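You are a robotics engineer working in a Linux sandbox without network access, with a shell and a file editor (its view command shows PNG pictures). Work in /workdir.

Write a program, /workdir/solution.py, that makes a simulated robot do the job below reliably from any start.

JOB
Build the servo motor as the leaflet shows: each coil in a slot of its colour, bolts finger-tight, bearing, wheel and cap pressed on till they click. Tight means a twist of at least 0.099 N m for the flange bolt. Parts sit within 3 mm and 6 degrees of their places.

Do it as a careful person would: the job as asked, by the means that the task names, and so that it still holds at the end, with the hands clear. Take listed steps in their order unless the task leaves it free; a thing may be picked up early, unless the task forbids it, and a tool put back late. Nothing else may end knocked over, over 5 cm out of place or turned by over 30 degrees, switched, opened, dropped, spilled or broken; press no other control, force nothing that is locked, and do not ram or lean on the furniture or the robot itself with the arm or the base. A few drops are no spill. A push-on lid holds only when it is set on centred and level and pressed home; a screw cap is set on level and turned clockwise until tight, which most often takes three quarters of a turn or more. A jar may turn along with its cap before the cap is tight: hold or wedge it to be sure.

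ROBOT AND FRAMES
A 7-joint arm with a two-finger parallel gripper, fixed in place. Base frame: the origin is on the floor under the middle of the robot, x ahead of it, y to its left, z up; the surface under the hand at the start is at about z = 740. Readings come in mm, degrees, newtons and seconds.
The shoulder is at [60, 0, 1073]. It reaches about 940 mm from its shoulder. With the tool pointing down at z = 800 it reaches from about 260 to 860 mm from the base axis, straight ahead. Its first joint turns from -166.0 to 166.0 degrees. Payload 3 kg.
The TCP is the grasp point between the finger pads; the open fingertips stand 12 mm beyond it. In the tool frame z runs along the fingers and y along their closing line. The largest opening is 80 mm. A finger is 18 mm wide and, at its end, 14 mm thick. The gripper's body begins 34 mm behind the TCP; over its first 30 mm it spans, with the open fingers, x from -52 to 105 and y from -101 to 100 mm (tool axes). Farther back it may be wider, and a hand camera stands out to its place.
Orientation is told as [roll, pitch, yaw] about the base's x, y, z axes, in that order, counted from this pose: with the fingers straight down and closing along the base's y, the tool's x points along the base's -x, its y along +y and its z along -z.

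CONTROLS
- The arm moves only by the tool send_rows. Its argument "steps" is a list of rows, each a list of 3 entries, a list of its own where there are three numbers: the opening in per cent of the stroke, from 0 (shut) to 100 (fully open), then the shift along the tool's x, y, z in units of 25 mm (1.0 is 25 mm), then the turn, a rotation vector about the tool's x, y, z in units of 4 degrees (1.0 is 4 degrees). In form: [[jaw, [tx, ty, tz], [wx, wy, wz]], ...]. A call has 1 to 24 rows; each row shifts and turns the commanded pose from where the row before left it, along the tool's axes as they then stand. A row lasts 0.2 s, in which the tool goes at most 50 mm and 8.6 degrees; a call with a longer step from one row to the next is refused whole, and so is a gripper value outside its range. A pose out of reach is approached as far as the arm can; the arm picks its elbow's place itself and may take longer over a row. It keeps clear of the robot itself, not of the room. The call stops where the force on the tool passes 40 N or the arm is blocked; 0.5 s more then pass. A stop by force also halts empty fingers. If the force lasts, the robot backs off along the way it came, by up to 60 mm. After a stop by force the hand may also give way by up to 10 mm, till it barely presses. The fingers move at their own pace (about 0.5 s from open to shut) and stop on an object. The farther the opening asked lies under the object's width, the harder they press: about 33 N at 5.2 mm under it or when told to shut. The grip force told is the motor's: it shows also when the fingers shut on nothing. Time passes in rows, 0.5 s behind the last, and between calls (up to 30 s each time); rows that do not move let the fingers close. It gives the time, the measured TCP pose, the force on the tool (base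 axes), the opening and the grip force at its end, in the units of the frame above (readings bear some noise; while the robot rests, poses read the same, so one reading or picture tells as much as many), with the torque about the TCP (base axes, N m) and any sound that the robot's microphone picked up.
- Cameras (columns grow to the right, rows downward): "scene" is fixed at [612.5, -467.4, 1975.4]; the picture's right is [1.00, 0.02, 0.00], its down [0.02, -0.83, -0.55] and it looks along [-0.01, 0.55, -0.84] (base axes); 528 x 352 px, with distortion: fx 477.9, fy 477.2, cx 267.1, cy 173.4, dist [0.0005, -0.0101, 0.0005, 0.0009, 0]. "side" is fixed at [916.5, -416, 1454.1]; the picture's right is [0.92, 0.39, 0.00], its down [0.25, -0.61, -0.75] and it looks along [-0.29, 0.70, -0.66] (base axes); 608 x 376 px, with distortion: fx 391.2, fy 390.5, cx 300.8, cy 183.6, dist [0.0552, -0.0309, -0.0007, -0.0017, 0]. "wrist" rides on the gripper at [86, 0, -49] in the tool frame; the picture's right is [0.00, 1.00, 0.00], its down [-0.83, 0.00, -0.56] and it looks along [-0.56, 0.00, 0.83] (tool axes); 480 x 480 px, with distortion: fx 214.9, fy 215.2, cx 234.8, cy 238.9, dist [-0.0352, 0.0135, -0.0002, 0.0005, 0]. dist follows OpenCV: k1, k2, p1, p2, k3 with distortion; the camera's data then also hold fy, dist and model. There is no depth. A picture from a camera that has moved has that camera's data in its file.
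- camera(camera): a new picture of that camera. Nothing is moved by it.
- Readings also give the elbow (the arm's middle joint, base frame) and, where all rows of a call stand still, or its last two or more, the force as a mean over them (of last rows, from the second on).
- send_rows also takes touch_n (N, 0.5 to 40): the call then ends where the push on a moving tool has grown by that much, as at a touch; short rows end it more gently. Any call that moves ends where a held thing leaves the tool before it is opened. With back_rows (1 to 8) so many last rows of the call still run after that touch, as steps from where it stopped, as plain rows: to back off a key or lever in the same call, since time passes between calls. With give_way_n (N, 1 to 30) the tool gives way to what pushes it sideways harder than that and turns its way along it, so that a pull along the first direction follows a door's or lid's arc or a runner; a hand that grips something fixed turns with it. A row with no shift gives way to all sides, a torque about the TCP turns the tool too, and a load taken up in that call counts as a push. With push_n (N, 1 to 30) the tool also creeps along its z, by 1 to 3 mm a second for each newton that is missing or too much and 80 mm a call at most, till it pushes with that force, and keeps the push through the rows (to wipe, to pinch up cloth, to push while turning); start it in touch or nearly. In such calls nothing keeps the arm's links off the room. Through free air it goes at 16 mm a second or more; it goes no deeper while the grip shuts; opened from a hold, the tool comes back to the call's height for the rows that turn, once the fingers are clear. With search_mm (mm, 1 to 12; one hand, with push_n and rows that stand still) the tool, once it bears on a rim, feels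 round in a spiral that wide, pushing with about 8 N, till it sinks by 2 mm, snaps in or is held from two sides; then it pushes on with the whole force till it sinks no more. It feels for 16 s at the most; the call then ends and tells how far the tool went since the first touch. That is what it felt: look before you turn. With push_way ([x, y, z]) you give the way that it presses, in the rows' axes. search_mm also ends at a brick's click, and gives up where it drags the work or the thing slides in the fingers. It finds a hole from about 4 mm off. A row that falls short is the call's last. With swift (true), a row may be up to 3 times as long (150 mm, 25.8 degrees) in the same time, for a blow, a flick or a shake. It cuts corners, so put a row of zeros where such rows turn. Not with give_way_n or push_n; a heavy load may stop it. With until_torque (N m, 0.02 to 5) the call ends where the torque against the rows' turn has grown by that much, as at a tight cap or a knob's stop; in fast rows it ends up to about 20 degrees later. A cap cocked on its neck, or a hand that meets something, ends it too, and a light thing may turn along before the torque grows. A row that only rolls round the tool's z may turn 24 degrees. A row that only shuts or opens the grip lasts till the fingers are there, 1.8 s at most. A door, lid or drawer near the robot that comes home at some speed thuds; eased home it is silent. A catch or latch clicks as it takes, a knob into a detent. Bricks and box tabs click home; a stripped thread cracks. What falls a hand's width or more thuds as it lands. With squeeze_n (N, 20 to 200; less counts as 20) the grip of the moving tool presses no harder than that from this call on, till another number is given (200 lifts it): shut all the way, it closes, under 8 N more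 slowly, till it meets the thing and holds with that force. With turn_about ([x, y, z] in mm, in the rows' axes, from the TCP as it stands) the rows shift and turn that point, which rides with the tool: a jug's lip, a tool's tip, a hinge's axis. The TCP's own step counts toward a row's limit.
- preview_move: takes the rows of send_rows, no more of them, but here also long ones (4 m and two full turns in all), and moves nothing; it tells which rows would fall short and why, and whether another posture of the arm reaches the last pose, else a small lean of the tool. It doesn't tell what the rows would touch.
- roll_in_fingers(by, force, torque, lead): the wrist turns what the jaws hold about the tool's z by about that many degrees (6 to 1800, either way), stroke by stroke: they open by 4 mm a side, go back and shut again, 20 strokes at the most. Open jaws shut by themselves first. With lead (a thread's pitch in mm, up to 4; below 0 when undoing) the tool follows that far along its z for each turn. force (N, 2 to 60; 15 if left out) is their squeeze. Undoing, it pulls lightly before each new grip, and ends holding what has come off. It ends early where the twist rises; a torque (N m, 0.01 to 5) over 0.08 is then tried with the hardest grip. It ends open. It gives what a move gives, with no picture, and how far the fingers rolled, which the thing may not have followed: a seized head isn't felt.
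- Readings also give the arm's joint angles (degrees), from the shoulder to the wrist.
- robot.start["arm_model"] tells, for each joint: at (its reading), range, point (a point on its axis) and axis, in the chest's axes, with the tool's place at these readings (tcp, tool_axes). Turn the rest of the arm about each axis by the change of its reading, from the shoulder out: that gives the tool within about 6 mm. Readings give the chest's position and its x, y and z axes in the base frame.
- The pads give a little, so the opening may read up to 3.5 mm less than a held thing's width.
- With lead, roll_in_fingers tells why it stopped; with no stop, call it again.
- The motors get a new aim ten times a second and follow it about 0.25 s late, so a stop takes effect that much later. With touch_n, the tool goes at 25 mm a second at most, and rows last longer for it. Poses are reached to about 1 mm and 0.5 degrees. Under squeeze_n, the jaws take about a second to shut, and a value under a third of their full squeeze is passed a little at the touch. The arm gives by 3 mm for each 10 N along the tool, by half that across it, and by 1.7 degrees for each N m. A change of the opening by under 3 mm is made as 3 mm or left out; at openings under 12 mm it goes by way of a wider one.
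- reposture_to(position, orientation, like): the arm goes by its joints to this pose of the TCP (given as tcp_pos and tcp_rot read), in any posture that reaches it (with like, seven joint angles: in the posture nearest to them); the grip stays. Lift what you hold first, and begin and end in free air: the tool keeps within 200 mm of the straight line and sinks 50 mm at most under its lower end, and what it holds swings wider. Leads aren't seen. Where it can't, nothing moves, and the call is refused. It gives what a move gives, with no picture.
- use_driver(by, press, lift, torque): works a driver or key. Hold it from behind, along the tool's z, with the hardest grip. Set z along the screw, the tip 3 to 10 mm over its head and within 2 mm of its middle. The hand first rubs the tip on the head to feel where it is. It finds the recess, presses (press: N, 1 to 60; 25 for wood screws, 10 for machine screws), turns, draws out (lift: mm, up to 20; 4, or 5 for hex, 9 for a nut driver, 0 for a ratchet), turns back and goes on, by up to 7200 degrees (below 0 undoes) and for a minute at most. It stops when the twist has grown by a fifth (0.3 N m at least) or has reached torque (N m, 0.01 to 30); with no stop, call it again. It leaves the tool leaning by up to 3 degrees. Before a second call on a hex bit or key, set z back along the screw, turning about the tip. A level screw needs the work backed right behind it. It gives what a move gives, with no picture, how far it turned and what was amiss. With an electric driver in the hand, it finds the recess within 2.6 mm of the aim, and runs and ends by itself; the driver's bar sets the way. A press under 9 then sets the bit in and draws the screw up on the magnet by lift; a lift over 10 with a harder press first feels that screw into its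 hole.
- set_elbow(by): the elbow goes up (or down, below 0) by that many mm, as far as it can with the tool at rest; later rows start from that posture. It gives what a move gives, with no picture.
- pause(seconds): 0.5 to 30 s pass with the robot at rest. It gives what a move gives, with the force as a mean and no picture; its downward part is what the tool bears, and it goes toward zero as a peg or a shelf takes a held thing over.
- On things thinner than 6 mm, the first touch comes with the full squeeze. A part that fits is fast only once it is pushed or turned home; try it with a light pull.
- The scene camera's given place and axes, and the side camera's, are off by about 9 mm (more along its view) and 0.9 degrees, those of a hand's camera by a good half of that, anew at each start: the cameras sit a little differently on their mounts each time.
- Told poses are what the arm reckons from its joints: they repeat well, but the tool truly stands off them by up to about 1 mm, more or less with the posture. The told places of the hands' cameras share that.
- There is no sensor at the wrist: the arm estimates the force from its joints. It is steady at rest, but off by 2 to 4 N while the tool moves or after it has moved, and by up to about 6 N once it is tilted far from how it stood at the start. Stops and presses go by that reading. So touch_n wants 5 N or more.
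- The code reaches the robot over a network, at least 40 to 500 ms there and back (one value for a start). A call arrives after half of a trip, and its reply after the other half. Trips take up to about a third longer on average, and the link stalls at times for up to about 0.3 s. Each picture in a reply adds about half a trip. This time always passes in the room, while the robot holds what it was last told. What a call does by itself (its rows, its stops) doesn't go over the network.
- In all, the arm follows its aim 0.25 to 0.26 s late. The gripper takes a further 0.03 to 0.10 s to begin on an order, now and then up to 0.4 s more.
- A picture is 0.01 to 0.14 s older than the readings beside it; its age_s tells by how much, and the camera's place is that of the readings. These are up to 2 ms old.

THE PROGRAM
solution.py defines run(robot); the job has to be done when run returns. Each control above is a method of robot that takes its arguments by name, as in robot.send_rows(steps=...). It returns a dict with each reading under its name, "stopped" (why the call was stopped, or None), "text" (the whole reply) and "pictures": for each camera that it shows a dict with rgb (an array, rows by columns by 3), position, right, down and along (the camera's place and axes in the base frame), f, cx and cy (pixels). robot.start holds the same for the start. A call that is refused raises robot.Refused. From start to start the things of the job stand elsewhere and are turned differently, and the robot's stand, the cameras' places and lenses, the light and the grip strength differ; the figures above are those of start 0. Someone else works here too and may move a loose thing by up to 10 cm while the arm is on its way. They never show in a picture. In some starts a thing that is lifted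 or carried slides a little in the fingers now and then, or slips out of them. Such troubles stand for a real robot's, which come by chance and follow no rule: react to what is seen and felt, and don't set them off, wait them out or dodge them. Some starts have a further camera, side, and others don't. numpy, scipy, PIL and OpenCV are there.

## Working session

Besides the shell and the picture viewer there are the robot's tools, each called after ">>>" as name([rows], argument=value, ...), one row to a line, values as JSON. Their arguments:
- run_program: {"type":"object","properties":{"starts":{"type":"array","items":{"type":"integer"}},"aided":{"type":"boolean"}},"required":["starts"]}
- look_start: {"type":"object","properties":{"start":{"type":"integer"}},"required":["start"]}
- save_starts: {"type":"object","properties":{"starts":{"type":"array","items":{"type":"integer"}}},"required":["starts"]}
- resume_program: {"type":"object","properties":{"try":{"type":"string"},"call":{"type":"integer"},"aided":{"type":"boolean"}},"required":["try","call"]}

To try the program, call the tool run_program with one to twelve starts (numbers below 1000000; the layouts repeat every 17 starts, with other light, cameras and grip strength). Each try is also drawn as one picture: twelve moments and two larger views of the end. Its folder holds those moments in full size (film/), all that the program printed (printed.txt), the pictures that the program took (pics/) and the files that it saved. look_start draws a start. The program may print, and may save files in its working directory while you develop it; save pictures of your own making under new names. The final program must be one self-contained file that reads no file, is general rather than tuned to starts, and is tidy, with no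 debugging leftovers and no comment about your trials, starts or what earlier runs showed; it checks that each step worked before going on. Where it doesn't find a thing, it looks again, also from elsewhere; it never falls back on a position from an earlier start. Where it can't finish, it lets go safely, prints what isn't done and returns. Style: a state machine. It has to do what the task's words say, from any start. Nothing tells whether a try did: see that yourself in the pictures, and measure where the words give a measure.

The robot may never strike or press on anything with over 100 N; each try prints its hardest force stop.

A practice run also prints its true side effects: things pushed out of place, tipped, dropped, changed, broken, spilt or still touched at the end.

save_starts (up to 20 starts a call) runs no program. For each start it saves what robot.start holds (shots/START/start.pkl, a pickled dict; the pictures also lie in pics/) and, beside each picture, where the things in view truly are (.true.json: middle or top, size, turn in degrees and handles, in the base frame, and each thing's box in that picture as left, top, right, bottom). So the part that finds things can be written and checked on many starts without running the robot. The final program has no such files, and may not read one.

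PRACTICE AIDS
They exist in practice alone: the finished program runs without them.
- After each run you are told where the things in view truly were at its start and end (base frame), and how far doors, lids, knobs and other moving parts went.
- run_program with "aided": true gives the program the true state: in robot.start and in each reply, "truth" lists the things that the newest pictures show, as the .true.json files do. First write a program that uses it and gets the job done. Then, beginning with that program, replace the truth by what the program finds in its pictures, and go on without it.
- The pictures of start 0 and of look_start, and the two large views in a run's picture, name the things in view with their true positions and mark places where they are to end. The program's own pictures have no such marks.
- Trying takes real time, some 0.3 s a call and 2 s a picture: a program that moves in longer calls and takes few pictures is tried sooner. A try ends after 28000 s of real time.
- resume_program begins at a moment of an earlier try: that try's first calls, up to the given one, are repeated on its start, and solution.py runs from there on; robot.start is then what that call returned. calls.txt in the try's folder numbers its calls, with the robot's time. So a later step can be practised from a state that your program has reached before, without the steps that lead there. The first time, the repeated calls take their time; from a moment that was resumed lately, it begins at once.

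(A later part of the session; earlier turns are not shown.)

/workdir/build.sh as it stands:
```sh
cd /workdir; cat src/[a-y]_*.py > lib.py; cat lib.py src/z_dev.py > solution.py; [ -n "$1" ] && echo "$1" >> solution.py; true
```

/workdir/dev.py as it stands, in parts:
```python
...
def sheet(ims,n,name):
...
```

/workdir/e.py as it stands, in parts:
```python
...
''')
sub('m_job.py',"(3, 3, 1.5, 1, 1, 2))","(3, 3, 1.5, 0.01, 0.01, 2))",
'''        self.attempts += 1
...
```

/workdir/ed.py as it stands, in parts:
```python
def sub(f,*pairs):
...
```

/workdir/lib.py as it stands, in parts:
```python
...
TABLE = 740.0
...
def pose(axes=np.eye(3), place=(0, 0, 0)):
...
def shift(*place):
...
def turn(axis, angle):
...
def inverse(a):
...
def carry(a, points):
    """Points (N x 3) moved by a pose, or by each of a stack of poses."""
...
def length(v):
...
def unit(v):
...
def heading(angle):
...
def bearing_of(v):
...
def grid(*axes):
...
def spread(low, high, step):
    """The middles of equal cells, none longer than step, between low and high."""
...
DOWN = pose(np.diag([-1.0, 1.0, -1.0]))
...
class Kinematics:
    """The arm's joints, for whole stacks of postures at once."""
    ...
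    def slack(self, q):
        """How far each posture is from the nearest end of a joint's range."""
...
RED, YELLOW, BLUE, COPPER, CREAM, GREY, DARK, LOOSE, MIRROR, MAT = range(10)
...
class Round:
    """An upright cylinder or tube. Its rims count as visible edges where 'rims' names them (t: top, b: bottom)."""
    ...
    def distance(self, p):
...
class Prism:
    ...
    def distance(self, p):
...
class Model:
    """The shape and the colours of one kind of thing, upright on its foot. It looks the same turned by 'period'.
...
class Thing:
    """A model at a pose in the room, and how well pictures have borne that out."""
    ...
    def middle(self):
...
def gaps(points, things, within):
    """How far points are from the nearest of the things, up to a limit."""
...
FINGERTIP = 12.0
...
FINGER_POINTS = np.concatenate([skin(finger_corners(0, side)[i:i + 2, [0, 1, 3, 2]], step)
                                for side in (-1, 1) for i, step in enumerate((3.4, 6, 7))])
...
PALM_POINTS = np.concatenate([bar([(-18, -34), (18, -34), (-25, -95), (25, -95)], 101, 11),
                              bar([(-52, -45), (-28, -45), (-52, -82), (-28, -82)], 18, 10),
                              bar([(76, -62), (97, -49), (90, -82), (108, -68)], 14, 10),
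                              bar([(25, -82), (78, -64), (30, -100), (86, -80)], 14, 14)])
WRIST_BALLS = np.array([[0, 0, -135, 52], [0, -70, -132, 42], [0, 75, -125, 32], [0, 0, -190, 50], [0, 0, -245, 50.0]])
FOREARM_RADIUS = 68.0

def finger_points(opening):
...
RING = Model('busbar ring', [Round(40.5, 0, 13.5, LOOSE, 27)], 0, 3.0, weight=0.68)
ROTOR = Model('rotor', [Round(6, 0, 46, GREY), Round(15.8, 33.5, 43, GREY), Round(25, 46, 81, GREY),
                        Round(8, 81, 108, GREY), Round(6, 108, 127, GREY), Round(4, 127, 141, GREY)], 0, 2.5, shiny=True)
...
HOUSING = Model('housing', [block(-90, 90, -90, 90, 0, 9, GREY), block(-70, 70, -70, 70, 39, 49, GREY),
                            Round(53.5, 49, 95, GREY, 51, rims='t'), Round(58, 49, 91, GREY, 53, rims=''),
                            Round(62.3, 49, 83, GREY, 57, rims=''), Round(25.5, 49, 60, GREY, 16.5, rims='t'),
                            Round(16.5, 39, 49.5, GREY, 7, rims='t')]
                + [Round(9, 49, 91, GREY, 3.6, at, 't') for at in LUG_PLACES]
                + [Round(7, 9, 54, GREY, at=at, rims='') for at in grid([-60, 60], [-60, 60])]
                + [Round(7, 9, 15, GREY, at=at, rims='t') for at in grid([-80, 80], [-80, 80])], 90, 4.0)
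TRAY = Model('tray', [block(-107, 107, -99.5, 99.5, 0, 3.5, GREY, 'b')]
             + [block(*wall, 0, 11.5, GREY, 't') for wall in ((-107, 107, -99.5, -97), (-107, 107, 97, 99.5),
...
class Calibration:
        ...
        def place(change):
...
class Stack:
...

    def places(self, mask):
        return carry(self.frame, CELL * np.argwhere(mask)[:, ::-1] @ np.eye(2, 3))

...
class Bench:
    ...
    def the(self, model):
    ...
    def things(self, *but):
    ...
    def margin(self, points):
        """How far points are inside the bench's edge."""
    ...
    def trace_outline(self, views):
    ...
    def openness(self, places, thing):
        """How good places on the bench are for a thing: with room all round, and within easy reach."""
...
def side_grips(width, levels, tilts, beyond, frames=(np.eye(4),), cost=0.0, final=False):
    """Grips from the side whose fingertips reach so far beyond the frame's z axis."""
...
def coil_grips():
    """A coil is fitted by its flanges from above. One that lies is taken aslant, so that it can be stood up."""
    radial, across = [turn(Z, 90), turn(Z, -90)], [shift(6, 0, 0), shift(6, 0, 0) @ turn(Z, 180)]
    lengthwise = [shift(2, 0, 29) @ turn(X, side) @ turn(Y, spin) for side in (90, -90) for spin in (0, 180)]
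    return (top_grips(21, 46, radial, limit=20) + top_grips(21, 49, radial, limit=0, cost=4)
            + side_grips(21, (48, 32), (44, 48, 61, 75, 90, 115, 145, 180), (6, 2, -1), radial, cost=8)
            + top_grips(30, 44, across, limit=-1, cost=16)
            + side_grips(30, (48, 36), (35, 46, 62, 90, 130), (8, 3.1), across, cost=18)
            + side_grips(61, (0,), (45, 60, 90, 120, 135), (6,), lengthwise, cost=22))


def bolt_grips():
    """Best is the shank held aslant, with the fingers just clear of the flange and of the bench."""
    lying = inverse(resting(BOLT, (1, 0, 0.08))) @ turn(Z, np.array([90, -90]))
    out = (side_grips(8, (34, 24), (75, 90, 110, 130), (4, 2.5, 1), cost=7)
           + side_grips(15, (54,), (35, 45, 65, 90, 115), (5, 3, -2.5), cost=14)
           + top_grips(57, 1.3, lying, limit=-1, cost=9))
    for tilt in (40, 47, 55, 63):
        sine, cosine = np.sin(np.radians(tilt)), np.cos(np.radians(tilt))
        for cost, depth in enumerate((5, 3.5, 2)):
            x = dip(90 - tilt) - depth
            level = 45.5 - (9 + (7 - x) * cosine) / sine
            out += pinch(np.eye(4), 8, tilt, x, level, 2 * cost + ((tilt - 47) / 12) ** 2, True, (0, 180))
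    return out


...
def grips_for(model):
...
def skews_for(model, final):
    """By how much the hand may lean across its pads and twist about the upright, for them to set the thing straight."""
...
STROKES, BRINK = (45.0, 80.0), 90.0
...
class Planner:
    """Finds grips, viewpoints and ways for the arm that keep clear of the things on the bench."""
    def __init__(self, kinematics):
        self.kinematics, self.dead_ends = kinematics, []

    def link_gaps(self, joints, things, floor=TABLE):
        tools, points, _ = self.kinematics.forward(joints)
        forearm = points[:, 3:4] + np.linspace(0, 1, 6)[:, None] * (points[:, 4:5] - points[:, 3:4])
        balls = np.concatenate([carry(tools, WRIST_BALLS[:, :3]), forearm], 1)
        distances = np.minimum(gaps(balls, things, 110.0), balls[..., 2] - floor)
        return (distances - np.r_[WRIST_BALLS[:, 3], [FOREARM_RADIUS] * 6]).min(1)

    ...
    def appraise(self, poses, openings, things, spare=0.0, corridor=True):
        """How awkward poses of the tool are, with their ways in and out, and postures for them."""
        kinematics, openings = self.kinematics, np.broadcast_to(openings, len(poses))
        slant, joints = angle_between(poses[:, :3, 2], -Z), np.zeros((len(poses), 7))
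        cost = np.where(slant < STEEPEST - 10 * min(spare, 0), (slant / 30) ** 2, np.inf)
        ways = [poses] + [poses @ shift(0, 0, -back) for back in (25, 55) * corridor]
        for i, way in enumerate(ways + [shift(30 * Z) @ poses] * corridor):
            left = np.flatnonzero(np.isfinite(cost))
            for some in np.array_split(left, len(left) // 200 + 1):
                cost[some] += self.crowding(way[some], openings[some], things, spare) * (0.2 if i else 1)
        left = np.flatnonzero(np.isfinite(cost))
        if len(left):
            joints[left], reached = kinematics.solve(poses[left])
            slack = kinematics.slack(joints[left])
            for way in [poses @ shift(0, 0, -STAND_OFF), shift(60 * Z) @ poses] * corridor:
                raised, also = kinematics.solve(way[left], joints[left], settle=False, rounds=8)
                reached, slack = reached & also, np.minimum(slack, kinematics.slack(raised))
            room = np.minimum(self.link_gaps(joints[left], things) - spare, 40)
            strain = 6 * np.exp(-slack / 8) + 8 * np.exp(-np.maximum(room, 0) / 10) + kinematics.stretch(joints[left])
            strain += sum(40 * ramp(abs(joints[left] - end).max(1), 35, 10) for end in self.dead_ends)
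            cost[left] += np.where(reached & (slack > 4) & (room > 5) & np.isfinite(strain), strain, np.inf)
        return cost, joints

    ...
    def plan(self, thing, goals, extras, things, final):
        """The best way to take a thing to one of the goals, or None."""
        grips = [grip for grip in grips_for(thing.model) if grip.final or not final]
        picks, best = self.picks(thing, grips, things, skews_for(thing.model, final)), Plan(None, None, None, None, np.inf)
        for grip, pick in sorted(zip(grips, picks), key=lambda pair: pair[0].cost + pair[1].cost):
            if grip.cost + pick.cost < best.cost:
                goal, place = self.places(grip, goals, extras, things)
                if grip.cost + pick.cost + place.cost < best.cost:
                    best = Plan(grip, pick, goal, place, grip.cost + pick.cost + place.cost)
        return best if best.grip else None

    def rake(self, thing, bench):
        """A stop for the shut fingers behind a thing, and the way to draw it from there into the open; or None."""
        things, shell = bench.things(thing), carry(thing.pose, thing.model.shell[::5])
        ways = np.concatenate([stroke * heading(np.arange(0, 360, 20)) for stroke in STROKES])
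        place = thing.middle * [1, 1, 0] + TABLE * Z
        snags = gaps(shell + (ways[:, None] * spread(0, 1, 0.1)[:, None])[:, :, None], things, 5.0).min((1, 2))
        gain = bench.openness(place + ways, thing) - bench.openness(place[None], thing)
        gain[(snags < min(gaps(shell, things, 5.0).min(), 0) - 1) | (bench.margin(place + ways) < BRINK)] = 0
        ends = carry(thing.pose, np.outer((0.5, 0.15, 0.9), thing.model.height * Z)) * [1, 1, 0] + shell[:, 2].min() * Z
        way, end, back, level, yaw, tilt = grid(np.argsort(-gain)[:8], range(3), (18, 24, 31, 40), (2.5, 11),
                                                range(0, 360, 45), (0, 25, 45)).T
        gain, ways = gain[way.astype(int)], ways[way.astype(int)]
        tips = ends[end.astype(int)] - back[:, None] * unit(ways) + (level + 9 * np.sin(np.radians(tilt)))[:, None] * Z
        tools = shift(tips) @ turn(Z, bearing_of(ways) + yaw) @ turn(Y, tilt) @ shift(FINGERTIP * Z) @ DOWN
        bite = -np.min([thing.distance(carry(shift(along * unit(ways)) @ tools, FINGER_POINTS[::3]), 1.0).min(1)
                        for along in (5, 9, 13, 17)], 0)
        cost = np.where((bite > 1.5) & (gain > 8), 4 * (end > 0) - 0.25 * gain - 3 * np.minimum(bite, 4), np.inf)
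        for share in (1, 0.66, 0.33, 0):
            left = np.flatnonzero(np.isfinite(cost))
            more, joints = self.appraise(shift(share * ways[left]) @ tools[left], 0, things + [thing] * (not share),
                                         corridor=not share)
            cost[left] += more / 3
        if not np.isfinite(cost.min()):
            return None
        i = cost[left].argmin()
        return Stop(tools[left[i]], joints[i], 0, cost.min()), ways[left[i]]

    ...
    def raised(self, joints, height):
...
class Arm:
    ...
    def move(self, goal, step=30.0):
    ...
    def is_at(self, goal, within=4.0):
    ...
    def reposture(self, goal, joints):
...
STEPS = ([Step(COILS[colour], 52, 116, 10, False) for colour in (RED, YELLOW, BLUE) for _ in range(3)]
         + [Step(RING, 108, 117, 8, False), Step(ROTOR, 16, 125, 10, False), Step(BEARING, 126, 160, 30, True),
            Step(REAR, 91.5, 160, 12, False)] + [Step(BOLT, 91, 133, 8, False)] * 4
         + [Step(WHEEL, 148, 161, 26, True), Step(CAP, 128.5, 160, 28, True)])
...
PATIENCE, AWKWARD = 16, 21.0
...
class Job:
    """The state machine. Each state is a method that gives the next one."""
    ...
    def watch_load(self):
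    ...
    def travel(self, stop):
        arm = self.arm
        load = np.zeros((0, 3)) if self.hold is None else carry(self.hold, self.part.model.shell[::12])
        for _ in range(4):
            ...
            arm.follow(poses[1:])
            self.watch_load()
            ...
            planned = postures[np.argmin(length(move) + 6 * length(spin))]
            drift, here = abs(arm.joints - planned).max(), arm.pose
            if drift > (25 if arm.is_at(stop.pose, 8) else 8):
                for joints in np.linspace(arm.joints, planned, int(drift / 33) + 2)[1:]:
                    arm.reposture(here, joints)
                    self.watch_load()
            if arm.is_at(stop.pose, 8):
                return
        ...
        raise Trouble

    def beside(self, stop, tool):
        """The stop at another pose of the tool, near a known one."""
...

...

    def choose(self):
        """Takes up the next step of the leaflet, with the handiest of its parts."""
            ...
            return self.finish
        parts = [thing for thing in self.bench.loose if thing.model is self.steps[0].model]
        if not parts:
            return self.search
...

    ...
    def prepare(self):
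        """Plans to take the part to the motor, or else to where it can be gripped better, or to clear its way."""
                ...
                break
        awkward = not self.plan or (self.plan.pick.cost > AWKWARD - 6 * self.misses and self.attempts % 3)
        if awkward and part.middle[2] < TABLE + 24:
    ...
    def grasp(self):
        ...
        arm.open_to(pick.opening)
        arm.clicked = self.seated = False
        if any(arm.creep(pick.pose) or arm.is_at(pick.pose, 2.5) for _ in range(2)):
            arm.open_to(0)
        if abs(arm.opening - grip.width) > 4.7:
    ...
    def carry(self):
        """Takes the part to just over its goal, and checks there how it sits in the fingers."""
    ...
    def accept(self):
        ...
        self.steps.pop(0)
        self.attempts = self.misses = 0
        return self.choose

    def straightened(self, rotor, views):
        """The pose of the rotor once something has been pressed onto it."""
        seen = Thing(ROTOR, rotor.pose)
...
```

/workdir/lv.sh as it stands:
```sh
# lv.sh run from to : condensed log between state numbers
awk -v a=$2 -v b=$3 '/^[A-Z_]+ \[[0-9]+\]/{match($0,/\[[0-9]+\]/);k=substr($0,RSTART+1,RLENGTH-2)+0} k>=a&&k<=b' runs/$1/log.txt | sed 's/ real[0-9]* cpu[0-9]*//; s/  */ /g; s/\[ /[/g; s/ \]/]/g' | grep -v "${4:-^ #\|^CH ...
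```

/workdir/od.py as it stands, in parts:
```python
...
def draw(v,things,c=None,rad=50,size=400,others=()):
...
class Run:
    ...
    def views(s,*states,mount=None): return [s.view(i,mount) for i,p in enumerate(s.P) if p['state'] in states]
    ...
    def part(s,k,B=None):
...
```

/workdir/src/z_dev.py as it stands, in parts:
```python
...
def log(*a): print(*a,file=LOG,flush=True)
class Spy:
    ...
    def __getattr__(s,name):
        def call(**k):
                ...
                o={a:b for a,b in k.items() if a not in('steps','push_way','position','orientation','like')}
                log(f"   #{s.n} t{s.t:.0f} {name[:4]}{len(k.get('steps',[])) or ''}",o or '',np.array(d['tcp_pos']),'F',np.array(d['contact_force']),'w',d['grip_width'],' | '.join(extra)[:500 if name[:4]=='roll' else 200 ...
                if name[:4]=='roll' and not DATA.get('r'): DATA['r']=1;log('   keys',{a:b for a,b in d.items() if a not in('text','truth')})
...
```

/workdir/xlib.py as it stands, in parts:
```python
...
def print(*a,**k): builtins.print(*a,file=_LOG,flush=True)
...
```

View /workdir/v/a.png

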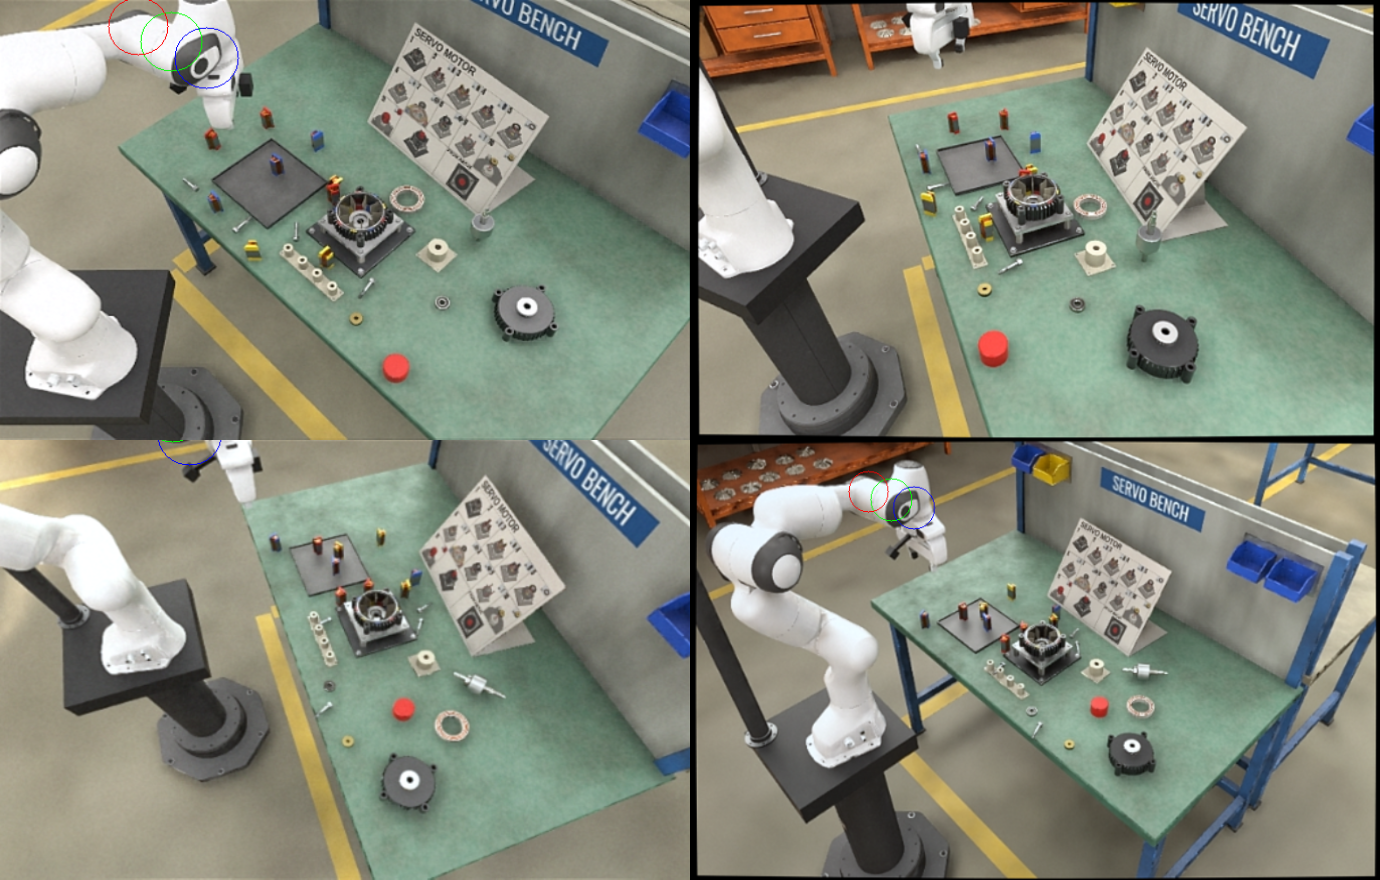

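```bash
cd /workdir; cat ed.py; cat > q.py <<'EOF'
from ed import *
sub('d_hand.py','FOREARM_RADIUS = 68.0','''FOREARM_BALLS = np.array([[0, 0, 53], [0, 75, 54], [-80, 85, 45], [-160, 50, 56], [-240, 0, 62], [-330, 0, 68.0]])
"""Balls that fill the forearm: how far each is from the wrist along the fifth and the sixth axis, and its radius."""''')
sub('k_plan.py','''        tools, points, _ = self.kinematics.forward(joints)
        forearm = points[:, 3:4] + np.linspace(0, 1, 6)[:, None] * (points[:, 4:5] - points[:, 3:4])
        balls = np.concatenate([carry(tools, WRIST_BALLS[:, :3]), forearm], 1)
        distances = np.minimum(gaps(balls, things, 110.0), balls[..., 2] - floor)
        return (distances - np.r_[WRIST_BALLS[:, 3], [FOREARM_RADIUS] * 6]).min(1)''',
'''        tools, points, axes = self.kinematics.forward(joints)
        balls = np.concatenate([carry(tools, WRIST_BALLS[:, :3]), points[:, 4:5] + FOREARM_BALLS[:, :2] @ axes[:, 4:6]], 1)
        distances = np.minimum(gaps(balls, things, 110.0), balls[..., 2] - TABLE)
        return (distances - np.r_[WRIST_BALLS[:, 3], FOREARM_BALLS[:, 2]]).min(1)''',
'def link_gaps(self, joints, things, floor=TABLE):','def link_gaps(self, joints, things):',
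'''            slack = kinematics.slack(joints[left])
''','''            slack, swivel = kinematics.slack(joints[left]), abs(joints[left, 2])
''',
'''                reached, slack = reached & also, np.minimum(slack, kinematics.slack(raised))
''','''                reached, slack = reached & also, np.minimum(slack, kinematics.slack(raised))
                swivel = np.maximum(swivel, abs(raised[:, 2]))
''',
'''            strain += sum(40''','''            strain += (swivel / 20) ** 2 + sum(40''',
'self.kinematics, self.dead_ends = kinematics, []','self.kinematics, self.dead_ends, self.uses = kinematics, [], Counter()',
'''        """The best way to take a thing to one of the goals, or None."""
        grips = [grip for grip in grips_for(thing.model) if grip.final or not final]''',
'''        """The best way to take a thing to one of the goals, or None. Grips much used in this step come last."""
        grips = [grip._replace(cost=grip.cost + 4 * max(self.uses[round(grip.width)] - 1, 0) * (not final))
                 for grip in grips_for(thing.model) if grip.final or not final]''',
'range(0, 360, 45), (0, 25, 45)).T','range(0, 360, 45), (0, 12, 25, 45)).T',
'''    def places(self,''','''    def effort(self, thing, things):
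        """How awkward it is to pick a thing up at all."""
        grips = grips_for(thing.model)
        picks = self.picks(thing, grips, things, skews_for(thing.model, False))
        return min(grip.cost + pick.cost for grip, pick in zip(grips, picks))

    def places(self,''')
sub('j_grips.py','(35, 46, 62, 90, 130), (8, 3.1), across','(35, 46, 62, 90, 130), (8,), across',
'''(35, 45, 65, 90, 115), (5, 3, -2.5), cost=14)
''','''(35, 45, 65, 90, 115), (5, 3), cost=14)
           + side_grips(15, (54,), (65, 90, 115), (-1, -2.5), cost=30)
''')
sub('d_models.py','''TRAY = Model(''','''MOTOR = Model('finished motor', [Round(75, 49, 148, GREY), Round(10, 148, 160, GREY)], 0, 8.0)
TRAY = Model(''')
sub('m_job.py','''            drift, here = abs(arm.joints - planned).max(), arm.pose
            if drift > (25 if arm.is_at(stop.pose, 8) else 8):
                for joints in np.linspace(arm.joints, planned, int(drift / 33) + 2)[1:]:
                    arm.reposture(here, joints)
                    self.watch_load()
''','''            if abs(arm.joints - planned).max() > (25 if arm.is_at(stop.pose, 8) else 8):
                self.change_posture(planned)
''',
'''    def beside(self''','''    def change_posture(self, joints):
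        """Brings the arm into another posture by small steps; high up, where that swings the hand about."""
        arm, forward = self.arm, self.planner.kinematics.forward
        swing = length(forward(np.linspace(arm.joints, joints, 9))[0][:, :3, 3] - arm.pose[:3, 3]).max()
        if swing > 45 and arm.pose[2, 3] < TABLE + 280:
            joints = self.planner.raised(joints, TABLE + 300 - arm.pose[2, 3])
            arm.move(shift(forward(joints[None])[0][0, :3, 3] - arm.pose[:3, 3]) @ arm.pose)
        here = arm.pose
        for like in np.linspace(arm.joints, joints, int(abs(arm.joints - joints).max() / 33) + 2)[1:]:
            arm.reposture(here, like)
            self.watch_load()
            if 'force' in arm.stopped:
                raise Trouble

    def beside(self''',
'''        parts = [thing for thing in self.bench.loose if thing.model is self.steps[0].model]
        if not parts:''','''        parts = self.shaded() if self.steps[0].model is RING and self.attempts < PATIENCE / 3 else []
        parts = parts or [thing for thing in self.bench.loose if thing.model is self.steps[0].model]
        if not parts:''',
'''    def choose(self):''','''    def shaded(self):
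        """The loose parts that are best moved now, since the motor will stand in the arm's way once it has grown."""
        bench, effort = self.bench, self.planner.effort
        motor = Thing(MOTOR, bench.the(HOUSING).pose)
        return [part for part in bench.loose if part.model not in (RING, ROTOR)
                and effort(part, [motor, *bench.things(part)]) > max(effort(part, bench.things(part)) + 6, 24)]

    def choose(self):''',
'''        awkward = not self.plan or (self.plan.pick.cost > AWKWARD - 6 * self.misses and self.attempts % 3)''',
'''        awkward = not self.plan or (max(self.plan.pick.cost + 6 * self.misses, self.plan.grip.cost - 5) > AWKWARD
                                    and self.attempts % 3)''',
'''        arm.clicked = self.seated = False
''','''        arm.clicked = self.seated = False
        self.planner.uses[round(grip.width)] += 1
''',
'''        self.attempts = self.misses = 0
        return self.choose

    def straightened''','''        self.attempts = self.misses = 0
        self.planner.uses.clear()
        return self.choose

    def straightened''')
sub('z_dev.py',"""'w',d['grip_width'],' | '""","""'w',d['grip_width'],*([np.array(d['joint angles']).astype(int)] if name[0]=='r' and name[1]=='e' or len(k.get('steps',[]))>12 else []),*([np.array(k['like']).astype(int)] if 'like' in k else []),' | '""")
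EOF
python3 q.py; sh build.sh; grep -n "link_gaps\|FOREARM_RADIUS" src/*.py *.py | grep -v "^lib.py\|^solution.py"
cat > q.py <<'EOF'
from od import *
import glob
seen=set()
for f in sorted(glob.glob('runs/01[247]_*/log.pkl'))[::-1]:
    n=f.split('/')[1];s=int(n.split('start')[1])%17
    if s in seen: continue
    R=Run(n);ks=[k for k,S in enumerate(R.S) if S['steps']==10]
    if not ks: continue
    seen.add(s);B=R.bench(ks[0]);P=Planner(Kinematics(R.start));m=Thing(MOTOR,B.the(HOUSING).pose);t0=time.time()
    print(s,n,*[f"{p.model.name[:5]}{P.effort(p,B.things(p)):.0f}/{P.effort(p,[m,*B.things(p)]):.0f}" for p in B.loose if p.model not in (RING,ROTOR)],round(time.time()-t0),flush=True)
EOF
timeout 550 python3 q.py
```

```text
def sub(f,*pairs):
    p='/workdir/src/'+f;s=open(p).read()
    for a,b in zip(pairs[::2],pairs[1::2]):
        assert a in s,(f,a);s=s.replace(a,b)
    open(p,'w').write(s)
def between(f,a,b,new):
    p='/workdir/src/'+f;s=open(p).read();i=s.index(a);j=s.index(b,i+1) if b else len(s)
    open(p,'w').write(s[:i]+new+s[j:])
src/k_plan.py:28:    def link_gaps(self, joints, things):
src/k_plan.py:63:            room = np.minimum(self.link_gaps(joints[left], things) - spare, 40)
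src/k_plan.py:191:            room[:len(poses)] = np.minimum(room[:len(poses)], self.link_gaps(postures, things))
q.py:2:sub('d_hand.py','FOREARM_RADIUS = 68.0','''FOREARM_BALLS = np.array([[0, 0, 53], [0, 75, 54], [-80, 85, 45], [-160, 50, 56], [-240, 0, 62], [-330, 0, 68.0]])
q.py:8:        return (distances - np.r_[WRIST_BALLS[:, 3], [FOREARM_RADIUS] * 6]).min(1)''',
q.py:13:'def link_gaps(self, joints, things, floor=TABLE):','def link_gaps(self, joints, things):',
10 017_start95 rear 2/2 cap1/1 beari2/2 wheel2/2 bolt21/23 bolt19/19 bolt37/38 bolt18/19 17
9 017_start94 rear 1/1 cap1/1 beari2/2 wheel1/1 bolt18/18 bolt26/32 bolt10/10 bolt12/16 17
6 017_start91 rear 1/1 cap2/2 beari1/1 wheel4/4 bolt5/5 bolt9/9 bolt12/12 bolt33/36 23
3 017_start88 rear 1/1 cap1/1 beari2/2 wheel1/1 bolt8/8 bolt7/7 bolt8/8 bolt25/25 20
2 017_start87 rear 2/2 cap1/1 beari1/2 wheel1/1 bolt3/3 bolt22/22 bolt3/3 boltinf/inf 12
1 017_start86 rear 17/17 cap1/1 beari1/2 wheel1/1 bolt28/31 bolt8/8 bolt9/12 bolt19/24 17
0 017_start85 rear 18/18 cap1/1 beari1/1 wheel1/1 bolt9/10 bolt2/2 bolt20/20 bolt8/8 yelloinf/inf 22
16 017_start101 rear 1/1 cap1/1 beari1/1 wheel1/1 bolt6/6 boltinf/inf bolt7/7 bolt5/5 18
8 014_start76 rear 1/1 cap1/1 beari1/1 wheel4/4 bolt4/4 bolt8/8 bolt21/25 bolt5/5 15
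5 014_start73 rear 1/1 cap1/1 beari1/1 wheel2/3 bolt11/12 bolt10/10 bolt6/7 bolt4/4 18
4 014_start72 rear 1/1 cap1/1 beari1/1 wheel1/1 bolt15/25 bolt2/2 bolt33/37 bolt19/26 14
15 012_start15 rear 4/4 cap1/1 beari1/1 wheel1/1 bolt15/15 bolt8/9 bolt3/3 bolt7/10 16
14 012_start14 rear 1/1 cap1/1 beari3/3 wheel3/3 bolt3/3 bolt8/8 bolt3/3 bolt11/11 17
13 012_start13 rear 1/1 cap1/1 beari2/2 wheel2/2 bolt16/18 bolt8/9 bolt10/10 bolt18/23 22
```

```bash
cd /workdir; cat > pl2.py <<'EOF'
"replan every PREPARE of logged runs whose part matches"
from od import *
import glob
def job(R,k):
    J=Job.__new__(Job);J.bench=B=R.bench(k);J.steps=STEPS[-R.S[k]['steps']:];J.slots=R.S[k]['slots'];J.planner=R.planner
    B.outline,B.bare=R.outline;J.part=R.part(k,B);J.hold=None;J.attempts=1;J.misses=0;J.failures=Counter();return J
for n in sys.argv[2:]:
    R=Run(n);R.planner=Planner(Kinematics(R.start));B=R.bench(3);B.trace_outline(R.views(0));R.outline=B.outline,B.bare
    for k,S in enumerate(R.S):
        if S['name']=='prepare' and sys.argv[1] in S['part'][0] and S['steps'] and R.S[k-1]['name']=='inspect':
            J=job(R,k);t0=time.time();r=J.prepare().__name__;p=J.plan
            print(n,k,J.part.model.name,J.part.middle.round(),r,p and f'home={J.target.home} w{p.grip.width} g{p.grip.cost:.0f} pick{p.pick.cost:.0f} j3={p.pick.joints[2]:.0f} place{p.place.cost:.0f} j3={p.place.joints[2]:.0f}',f'{time.time()-t0:.0f}s',flush=True)
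            if k>176 and n=='017_start94': break
EOF
(timeout 560 python3 pl2.py bolt 017_start95 017_start94 017_start91 017_start88 014_start72 > /tmp/a.txt 2>&1 &  timeout 560 python3 pl2.py bolt 017_start87 017_start86 017_start85 017_start101 014_start76 014_start73 > /tmp/b.txt 2>&1; wait); cat /tmp/a.txt /tmp/b.txt | cut -c5-
```

```text
start95 142 bolt [383. 195. 746.] approach home=False w57 g9 pick2 j3=-0 place1 j3=-0 2s
start95 150 bolt [356. 316. 746.] approach home=False w57 g9 pick21 j3=-1 place1 j3=0 6s
start95 157 bolt [356. 316. 746.] rake home=False w57 g9 pick22 j3=-2 place1 j3=0 6s
start95 163 bolt [341. 344. 746.] approach home=False w57 g9 pick3 j3=-4 place1 j3=0 3s
start95 171 bolt [514. 152. 746.] approach home=True w8 g2 pick3 j3=2 place6 j3=0 7s
start95 181 bolt [661. 147. 746.] approach home=True w8 g0 pick3 j3=-10 place6 j3=0 11s
start95 191 bolt [584. 484. 746.] approach home=False w8 g7 pick4 j3=-0 place1 j3=-2 5s
start95 199 bolt [585. 486. 746.] approach home=False w8 g7 pick3 j3=-0 place1 j3=-2 4s
start95 207 bolt [580. 136. 746.] approach home=True w8 g2 pick3 j3=-9 place7 j3=0 7s
start95 217 bolt [564. 440. 745.] approach home=True w8 g4 pick14 j3=0 place5 j3=0 1s
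start94 138 bolt [328. 298. 746.] approach home=True w8 g2 pick11 j3=4 place6 j3=0 8s
start94 148 bolt [345. 409. 746.] approach home=True w8 g4 pick9 j3=-0 place5 j3=0 6s
start94 158 bolt [414. 574. 746.] approach home=True w8 g6 pick12 j3=-0 place6 j3=0 3s
start94 168 bolt [513. 647. 746.] approach home=False w57 g9 pick8 j3=0 place1 j3=-0 4s
start94 175 bolt [522. 669. 746.] choose None 8s
start94 178 bolt [523. 669. 746.] choose None 9s
start91 226 bolt [333. 270. 746.] approach home=True w8 g2 pick19 j3=-45 place6 j3=0 4s
start91 236 bolt [  4. 511. 746.] approach home=True w8 g0 pick5 j3=9 place5 j3=0 10s
start91 246 bolt [485. 497. 746.] approach home=False w57 g9 pick2 j3=0 place1 j3=-1 4s
start91 255 bolt [422. 571. 746.] approach home=False w57 g11 pick7 j3=0 place1 j3=0 4s
start91 263 bolt [546. 210. 746.] approach home=True w8 g2 pick2 j3=2 place6 j3=0 2s
start91 272 bolt [538. 182. 746.] approach home=True w8 g2 pick2 j3=2 place6 j3=0 2s
start91 282 bolt [617. 466. 746.] approach home=False w8 g7 pick7 j3=0 place1 j3=0 1s
start91 290 bolt [532. 233. 746.] approach home=True w8 g2 pick2 j3=2 place10 j3=0 2s
start91 299 bolt [469. 310. 746.] approach home=True w8 g4 pick9 j3=-0 place10 j3=0 1s
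start88 169 bolt [319. 232. 746.] approach home=True w8 g2 pick6 j3=-0 place6 j3=0 9s
start88 179 bolt [313. 338. 746.] approach home=False w15 g16 pick14 j3=0 place2 j3=-3 2s
start88 187 bolt [582. 102. 746.] approach home=True w8 g0 pick3 j3=0 place5 j3=0 19s
start88 197 bolt [368. 631. 746.] approach home=False w8 g7 pick1 j3=0 place1 j3=0 6s
start88 205 bolt [612.  56. 746.] approach home=True w8 g2 pick2 j3=-4 place7 j3=-0 10s
start88 215 bolt [553. 504. 746.] approach home=True w8 g0 pick4 j3=0 place6 j3=-0 5s
start72 159 bolt [507. -97. 746.] approach home=False w15 g14 pick6 j3=1 place1 j3=0 3s
start72 167 bolt [ 422. -363.  746.] approach home=True w8 g0 pick2 j3=-0 place5 j3=0 14s
start72 177 bolt [519. 344. 746.] approach home=True w8 g2 pick2 j3=-4 place6 j3=-0 12s
start72 187 bolt [ 760. -206.  746.] approach home=False w8 g7 pick25 j3=7 place1 j3=-0 4s
start72 194 bolt [ 770. -203.  746.] approach home=False w8 g7 pick8 j3=9 place1 j3=-0 7s
start72 202 bolt [ 516. -344.  746.] approach home=True w8 g2 pick2 j3=5 place7 j3=-0 9s
start72 212 bolt [ 809. -143.  746.] approach home=False w8 g7 pick12 j3=-0 place1 j3=0 7s
start72 220 bolt [594. 344. 746.] approach home=True w8 g0 pick2 j3=-2 place6 j3=0 4s
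start87 158 bolt [224. 363. 746.] approach home=True w8 g0 pick3 j3=-0 place5 j3=0 15s
start87 168 bolt [413. 189. 746.] approach home=False w57 g9 pick2 j3=-0 place1 j3=-0 3s
start87 176 bolt [444. 125. 746.] approach home=True w8 g0 pick2 j3=-0 place5 j3=0 8s
start87 186 bolt [525. 136. 746.] approach home=True w8 g2 pick3 j3=4 place7 j3=-0 4s
start87 196 bolt [379. 460. 746.] approach home=False w57 g11 pick14 j3=-27 place2 j3=-3 2s
start87 204 bolt [ 12. 626. 746.] approach home=True w8 g2 pick2 j3=15 place7 j3=-0 4s
start86 136 bolt [548.  97. 746.] approach home=True w8 g2 pick7 j3=-0 place7 j3=0 10s
start86 146 bolt [648. 364. 746.] approach home=False w57 g11 pick6 j3=0 place1 j3=0 2s
start86 158 bolt [164. 681. 746.] approach home=True w8 g0 pick3 j3=0 place5 j3=0 15s
start86 168 bolt [699. 451. 746.] approach home=False w57 g9 pick7 j3=-0 place1 j3=0 3s
start86 175 bolt [745. 461. 746.] approach home=True w8 g4 pick17 j3=0 place5 j3=0 4s
start86 185 bolt [614. 537. 746.] approach home=False w8 g7 pick4 j3=-0 place1 j3=-0 5s
start86 195 bolt [136. 599. 746.] approach home=True w8 g0 pick2 j3=-0 place6 j3=0 4s
start85 207 bolt [320. 342. 746.] approach home=True w8 g2 pick11 j3=3 place6 j3=0 8s
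start85 217 bolt [175. 467. 746.] approach home=True w8 g0 pick3 j3=0 place5 j3=0 16s
start85 227 bolt [450. 320. 746.] rake home=True w8 g4 pick26 j3=26 place5 j3=-0 6s
start85 233 bolt [472. 284. 746.] approach home=True w8 g4 pick24 j3=35 place7 j3=-0 4s
start85 243 bolt [612. 162. 746.] approach home=False w8 g7 pick2 j3=0 place1 j3=0 3s
start85 252 bolt [675. 150. 746.] approach home=False w8 g7 pick1 j3=0 place1 j3=-0 4s
start85 260 bolt [692. 137. 746.] approach home=True w8 g2 pick7 j3=-9 place8 j3=0 2s
start101 176 bolt [301. 234. 746.] approach home=True w8 g2 pick4 j3=0 place6 j3=0 16s
start101 186 bolt [ 91. 463. 746.] approach home=True w8 g2 pick3 j3=1 place6 j3=0 6s
start101 196 bolt [507. 429. 746.] approach home=False w57 g9 pick20 j3=0 place2 j3=-1 3s
start101 203 bolt [502. 431. 746.] rake home=False w57 g11 pick23 j3=0 place4 j3=-22 6s
start101 212 bolt [503. 430. 746.] approach home=False w57 g11 pick14 j3=0 place4 j3=-22 3s
start101 219 bolt [502. 430. 746.] rake home=False w57 g9 pick22 j3=0 place2 j3=-1 6s
start101 225 bolt [483. 404. 746.] rake home=True w8 g4 pick21 j3=0 place5 j3=0 6s
start101 231 bolt [463. 356. 746.] approach home=True w8 g0 pick3 j3=0 place6 j3=0 9s
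start101 241 bolt [506. 543. 746.] approach home=True w8 g0 pick5 j3=0 place6 j3=-0 4s
start76 174 bolt [181. 270. 746.] approach home=True w8 g0 pick5 j3=-0 place5 j3=0 9s
start76 184 bolt [404. 210. 746.] approach home=False w8 g11 pick10 j3=6 place1 j3=-0 3s
start76 192 bolt [461.  19. 746.] approach home=True w8 g2 pick6 j3=-0 place6 j3=0 7s
start76 202 bolt [644.  56. 746.] approach home=True w8 g2 pick2 j3=-4 place7 j3=-0 10s
start76 212 bolt [510. 403. 753.] choose None 15s
start76 215 bolt [510. 403. 752.] approach home=False w15 g32 pick20 j3=0 place1 j3=-0 9s
start76 223 bolt [641.  57. 746.] approach home=True w8 g2 pick2 j3=-5 place7 j3=-0 2s
start73 142 bolt [485. -58. 746.] approach home=True w8 g2 pick8 j3=0 place6 j3=0 5s
start73 152 bolt [ 436. -290.  746.] approach home=True w8 g0 pick7 j3=-0 place6 j3=0 8s
start73 162 bolt [560. -74. 745.] approach home=False w8 g7 pick6 j3=3 place1 j3=0 3s
start73 170 bolt [515. 296. 746.] approach home=True w8 g2 pick2 j3=-3 place7 j3=-0 6s
start73 180 bolt [ 499. -445.  746.] approach home=True w8 g2 pick2 j3=-9 place7 j3=-0 4s
```

```bash
cd /workdir; sh lv.sh 014_start76 210 219 "^CHOOSE" 170; cat > q.py <<'EOF'
from od import *
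R=Run('014_start76');B=R.bench(215);t=R.part(215,B);print(t.pose,t.tilt,inverse(B.the(HOUSING).pose)@t.pose)
ims=[draw(v,[t,B.the(HOUSING)],t.middle,70,420) for v in R.views(211,214,216)]
sheet(ims,3,'a')
EOF
timeout 300 python3 q.py
```

```text
INSPECT [211] bolt [499.1 402.8 755.2] yaw0.2 tilt85.5 s0.38
 #537 t1047 send24 [485.8 403.2 939.4] F [0.4 -0.8 0.1] w 79.5 
 #538 t1049 send5 [502. 416.1 889.4] F [-0.4 1.4 -0.9] w 79.5 
 pic 153 true [526.0, 318.0, 859.0] yaw-72.0 tilt0
 #540 t1052 send10 [493.3 442.6 824.9] F [-1.2 0.5 0.4] w 79.5 
 pic 154 true [526.0, 318.0, 859.0] yaw-72.0 tilt0
 confirm bolt [10.4 0.5 -1.8] tilt104 0.55
PREPARE [212] bolt [509.6 403.3 753.4] yaw-22.7 tilt103.6 s0.55
INSPECT [214] bolt [509.6 403.3 753.4] yaw-22.7 tilt103.6 s0.55
 #542 t1061 send16 [576.1 404.1 871.1] F [1.3 -0.5 -0.3] w 79.5 
 pic 155 true [526.0, 318.0, 859.0] yaw-72.0 tilt0
 #544 t1065 send11 [523.2 417.6 886.] F [1.6 -0.1 -0.4] w 79.5 
 pic 156 true [526.0, 318.0, 859.0] yaw-72.0 tilt0
 confirm bolt [0.4 -0.3 -1.1] tilt105 0.49
PREPARE [215] bolt [510. 403. 752.4] yaw-31.6 tilt104.7 s0.49
 plan home=False w15 grip18.0 pick19.8/15 open36 place0.6/5 [100. 612.4 744.]
APPROACH [216] bolt [510. 403. 752.4] yaw-31.6 tilt104.7 s0.49
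 #546 t1072 send10 [556.8 407.7 832.] F [0.3 1. -0.1] w 49.5 
 pic 157 true [526.0, 318.0, 859.0] yaw-72.0 tilt0
 confirm bolt [-0. -0.4 -0.] tilt105 0.45
GRASP [217] bolt [510. 402.7 752.3] yaw-4.8 tilt104.6 s0.45
 #548 t1075 send1 [556.9 407.7 832.3] F [0.3 1. -0.1] w 36.5 
 #549 t1080 send12 {'touch_n': 8.0} [538.3 402.8 761.2] F [1.6 -0.8 3.9] w 36.5 
 #550 t1081 send1 [538.3 402.8 760.5] F [1.6 0.1 1.7] w 14.2 
 #551 t1083 send5 [538.5 403.1 820.4] F [1. 1.9 0.1] w 14.2 
 pic 158 true [526.0, 318.0, 859.0] yaw-72.0 tilt0
 inhand [-4.3 -1.2 -4.9] [0. -5. -0.3] s0.32 [507.8 397. 818.2] tilt110.0
CARRY [218] bolt [507.8 397. 818.2] yaw14.0 tilt110.0 s0.45
 #553 t1090 send24 [620.3 117.5 1015.7] F [-0.3 -0.2 -1.3] w 14.2 
 #554 t1093 send12 [616.2 56.7 794.7] F [-0.9 1.2 0.5] w 14.2 
 pic 159 true [460.0, 252.0, 859.0] yaw-58.0 tilt0
 inhand [0. 0. 0.1] [-0. 0.3 0.1] s0.05 [643.6 55.4 779.6] tilt85.1
 goal [672.4 56. 744.] sight [0. 0. 0.]
INSERT [219] bolt [643.6 55.4 779.6] yaw-0.2 tilt85.1 s0.45
 #556 t1094 send3 [617. 57. 778.6] F [-1.6 -0.5 2.2] w 14.2 
 #557 t1096 send2 [616.4 57.3 772.7] F [-1.7 -0.6 1.7] w 14.2 
 #558 t1097 send7 {'touch_n': 7.0} [616.7 56.9 762.4] F [-1.6 -1.3 1.9] w 14.2 stopped in row 4: the force on the tool changed by as much as was asked; the commanded pose
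[[  0.25  -0.05   0.97 482.44]
 [ -0.15  -0.99  -0.01 403.34]
 [  0.96  -0.15  -0.25 759.61]
 [  0.     0.     0.     1.  ]] 104.69671834992572 [[ -0.28  -0.66  -0.69  44.2 ]
 [ -0.07   0.73  -0.67 -75.74]
 [  0.96  -0.15  -0.25  19.61]
 [  0.     0.     0.     1.  ]]
```

View /workdir/v/a.png

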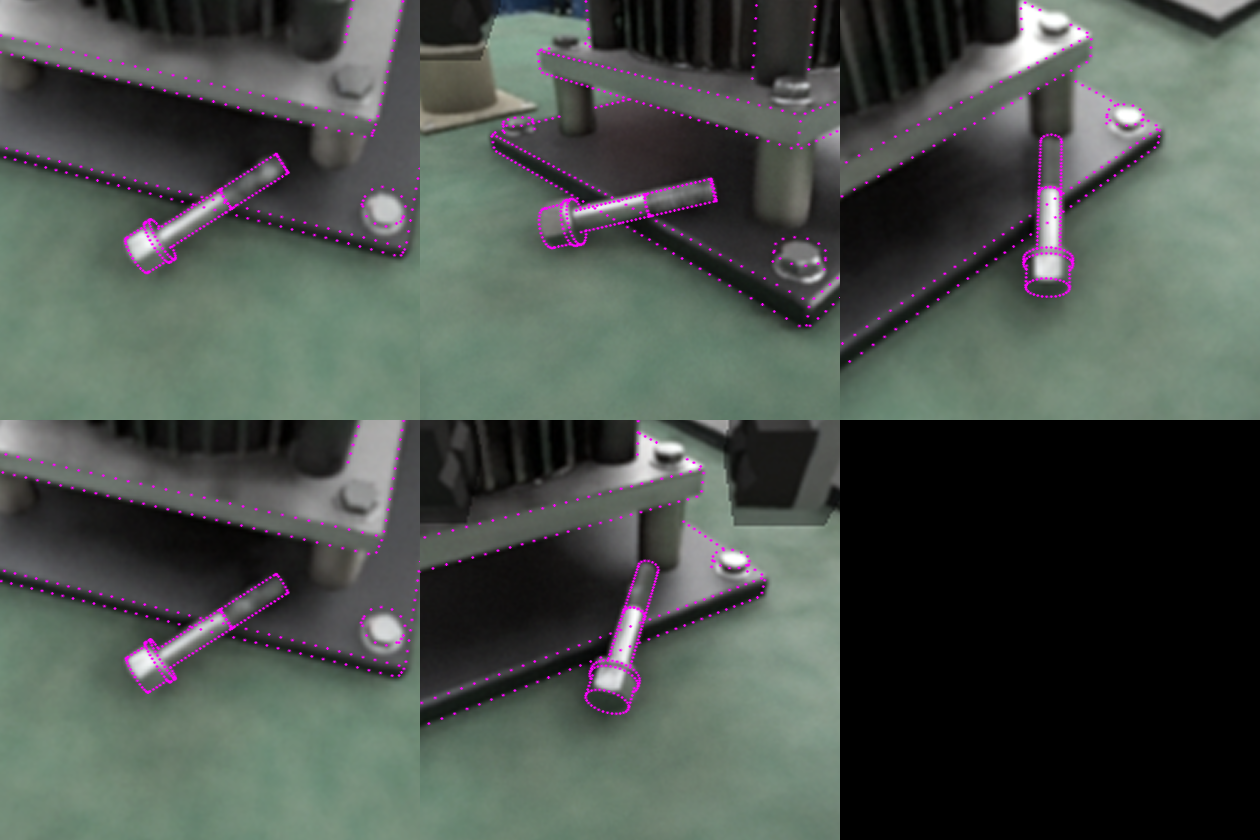

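```bash
cd /workdir; cat > q.py <<'EOF'
from od import *
R=Run('014_start76');self=Planner(Kinematics(R.start))
for k in (212,215):
    bench=R.bench(k);bench.trace_outline(R.views(0));thing=R.part(k,bench);H=bench.the(HOUSING)
    things, shell = bench.things(thing), carry(thing.pose, thing.model.shell[::5])
    ways = np.concatenate([stroke * heading(np.arange(0, 360, 20)) for stroke in STROKES])
    place = thing.middle * [1, 1, 0] + TABLE * Z
    snags = gaps(shell + (ways[:, None] * spread(0, 1, 0.1)[:, None])[:, :, None], things, 5.0).min((1, 2))
    gain = bench.openness(place + ways, thing) - bench.openness(place[None], thing)
    print(gain.round(),snags.round(1),gaps(shell, things, 5.0).min(),bearing_of(H.pose[:3,0]))
    print([(t.model.name,t.middle.round()) for t in things if length(t.middle-thing.middle)<220 and 'coil' not in t.model.name])
    gain[(snags < min(gaps(shell, things, 5.0).min(), 0) - 1) | (bench.margin(place + ways) < BRINK)] = 0
    ends = carry(thing.pose, np.outer((0.5, 0.15, 0.9), thing.model.height * Z)) * [1, 1, 0] + shell[:, 2].min() * Z
    way, end, back, level, yaw, tilt = grid(np.argsort(-gain)[:8], range(3), (18, 24, 31, 40), (2.5, 11), range(0, 360, 45), (0, 12, 25, 45)).T
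    print(np.argsort(-gain)[:8]*20%360)
    gain, ways = gain[way.astype(int)], ways[way.astype(int)]
    tips = ends[end.astype(int)] - back[:, None] * unit(ways) + (level + 9 * np.sin(np.radians(tilt)))[:, None] * Z
    tools = shift(tips) @ turn(Z, bearing_of(ways) + yaw) @ turn(Y, tilt) @ shift(FINGERTIP * Z) @ DOWN
    bite = -np.min([thing.distance(carry(shift(along * unit(ways)) @ tools, FINGER_POINTS[::3]), 1.0).min(1) for along in (5, 9, 13, 17)], 0)
    ok=(bite>1.5)&(gain>8);print(len(ok),ok.sum())
    for share in (1,.66,.33,0):
        c,_=self.appraise(shift(share * ways[ok]) @ tools[ok], 0, things + [thing] * (not share),corridor=not share);print(share,np.isfinite(c).sum())
    f=carry(tools[ok],finger_points(0));p=carry(tools[ok],PALM_POINTS);a=gaps(f,things,5.).min(1)>.6;b=gaps(f,[thing],5.).min(1)>.6;c=gaps(p,things,9.).min(1)>3
    print(a.sum(),b.sum(),c.sum(),(a&b).sum(),(a&b&c).sum())
EOF
timeout 300 python3 q.py
```

```text
[ 27.  25.  20.  25.  32.  22.  10.  -3.  -4.  -3.  -1.  -0.  -0.  -2.  -3.  -6.   3.  16. -15. -42. -51. -42. -16.  25.  18.  11.   8.   2.   4.   3.   4.   2.  -1.  -5.   4.  22.] [ 2.4  2.6  2.8  2.8  2.4  2.4  1.3 -2.1 -3.7 -6.5 -4.2 -4.2 -4.2 -4.2 -3.7 -0.3  2.3  2.4  2.8 -0.4 -2.9 -0.2  2.8  2.8  1.3 -2.8 -4.2 -6.8 -4.2 -4.2 -4.2 -4.2 -4.2 -3.7  2.3  2.4] 2.33484573303906 135.1159674063275
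[('housing', array([460., 318., 788.])), ('rack', array([672., 498., 745.])), ('rotor stand', array([633., 251., 760.])), ('busbar ring', array([460., 319., 855.])), ('rotor', array([460., 320., 826.])), ('bearing', array([460., 318., 871.])), ('rear housing', array([460., 319., 858.])), ('bolt', array([460., 253., 860.])), ('bolt', array([525., 319., 860.])), ('bolt', array([394., 319., 860.]))]
[ 80   0 100  20  60 100 340  40]
6144 4630
1 105
0.66 29
0.33 7
0 0
385 1804 51 86 4
[ 27.  25.  19.  24.  31.  22.  10.  -3.  -4.  -2.  -1.  -0.  -1.  -2.  -4.  -6.   3.  16. -16. -42. -51. -42. -16.  25.  18.  10.   7.   2.   4.   3.   4.   2.  -1.  -5.   4.  22.] [ 1.8  1.8  1.8  1.8  1.8  1.8  0.8 -2.2 -4.5 -6.2 -4.5 -4.5 -4.5 -4.5 -4.5 -1.6  1.3  1.7  1.8 -1.2 -2.   0.4  2.1  1.8  0.8 -3.  -4.5 -6.3 -4.5 -4.5 -4.5 -4.5 -4.5 -4.5  1.3  1.8] 1.2764036925918845 135.1159674063275
[('housing', array([460., 318., 788.])), ('rack', array([672., 498., 745.])), ('rotor stand', array([633., 251., 760.])), ('busbar ring', array([460., 319., 855.])), ('rotor', array([460., 320., 826.])), ('bearing', array([460., 318., 871.])), ('rear housing', array([460., 319., 858.])), ('bolt', array([460., 253., 860.])), ('bolt', array([525., 319., 860.])), ('bolt', array([394., 319., 860.]))]
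[ 80   0 100  20  60 100 340  40]
6144 4635
1 95
0.66 22
0.33 4
0 0
382 1829 51 85 4
```

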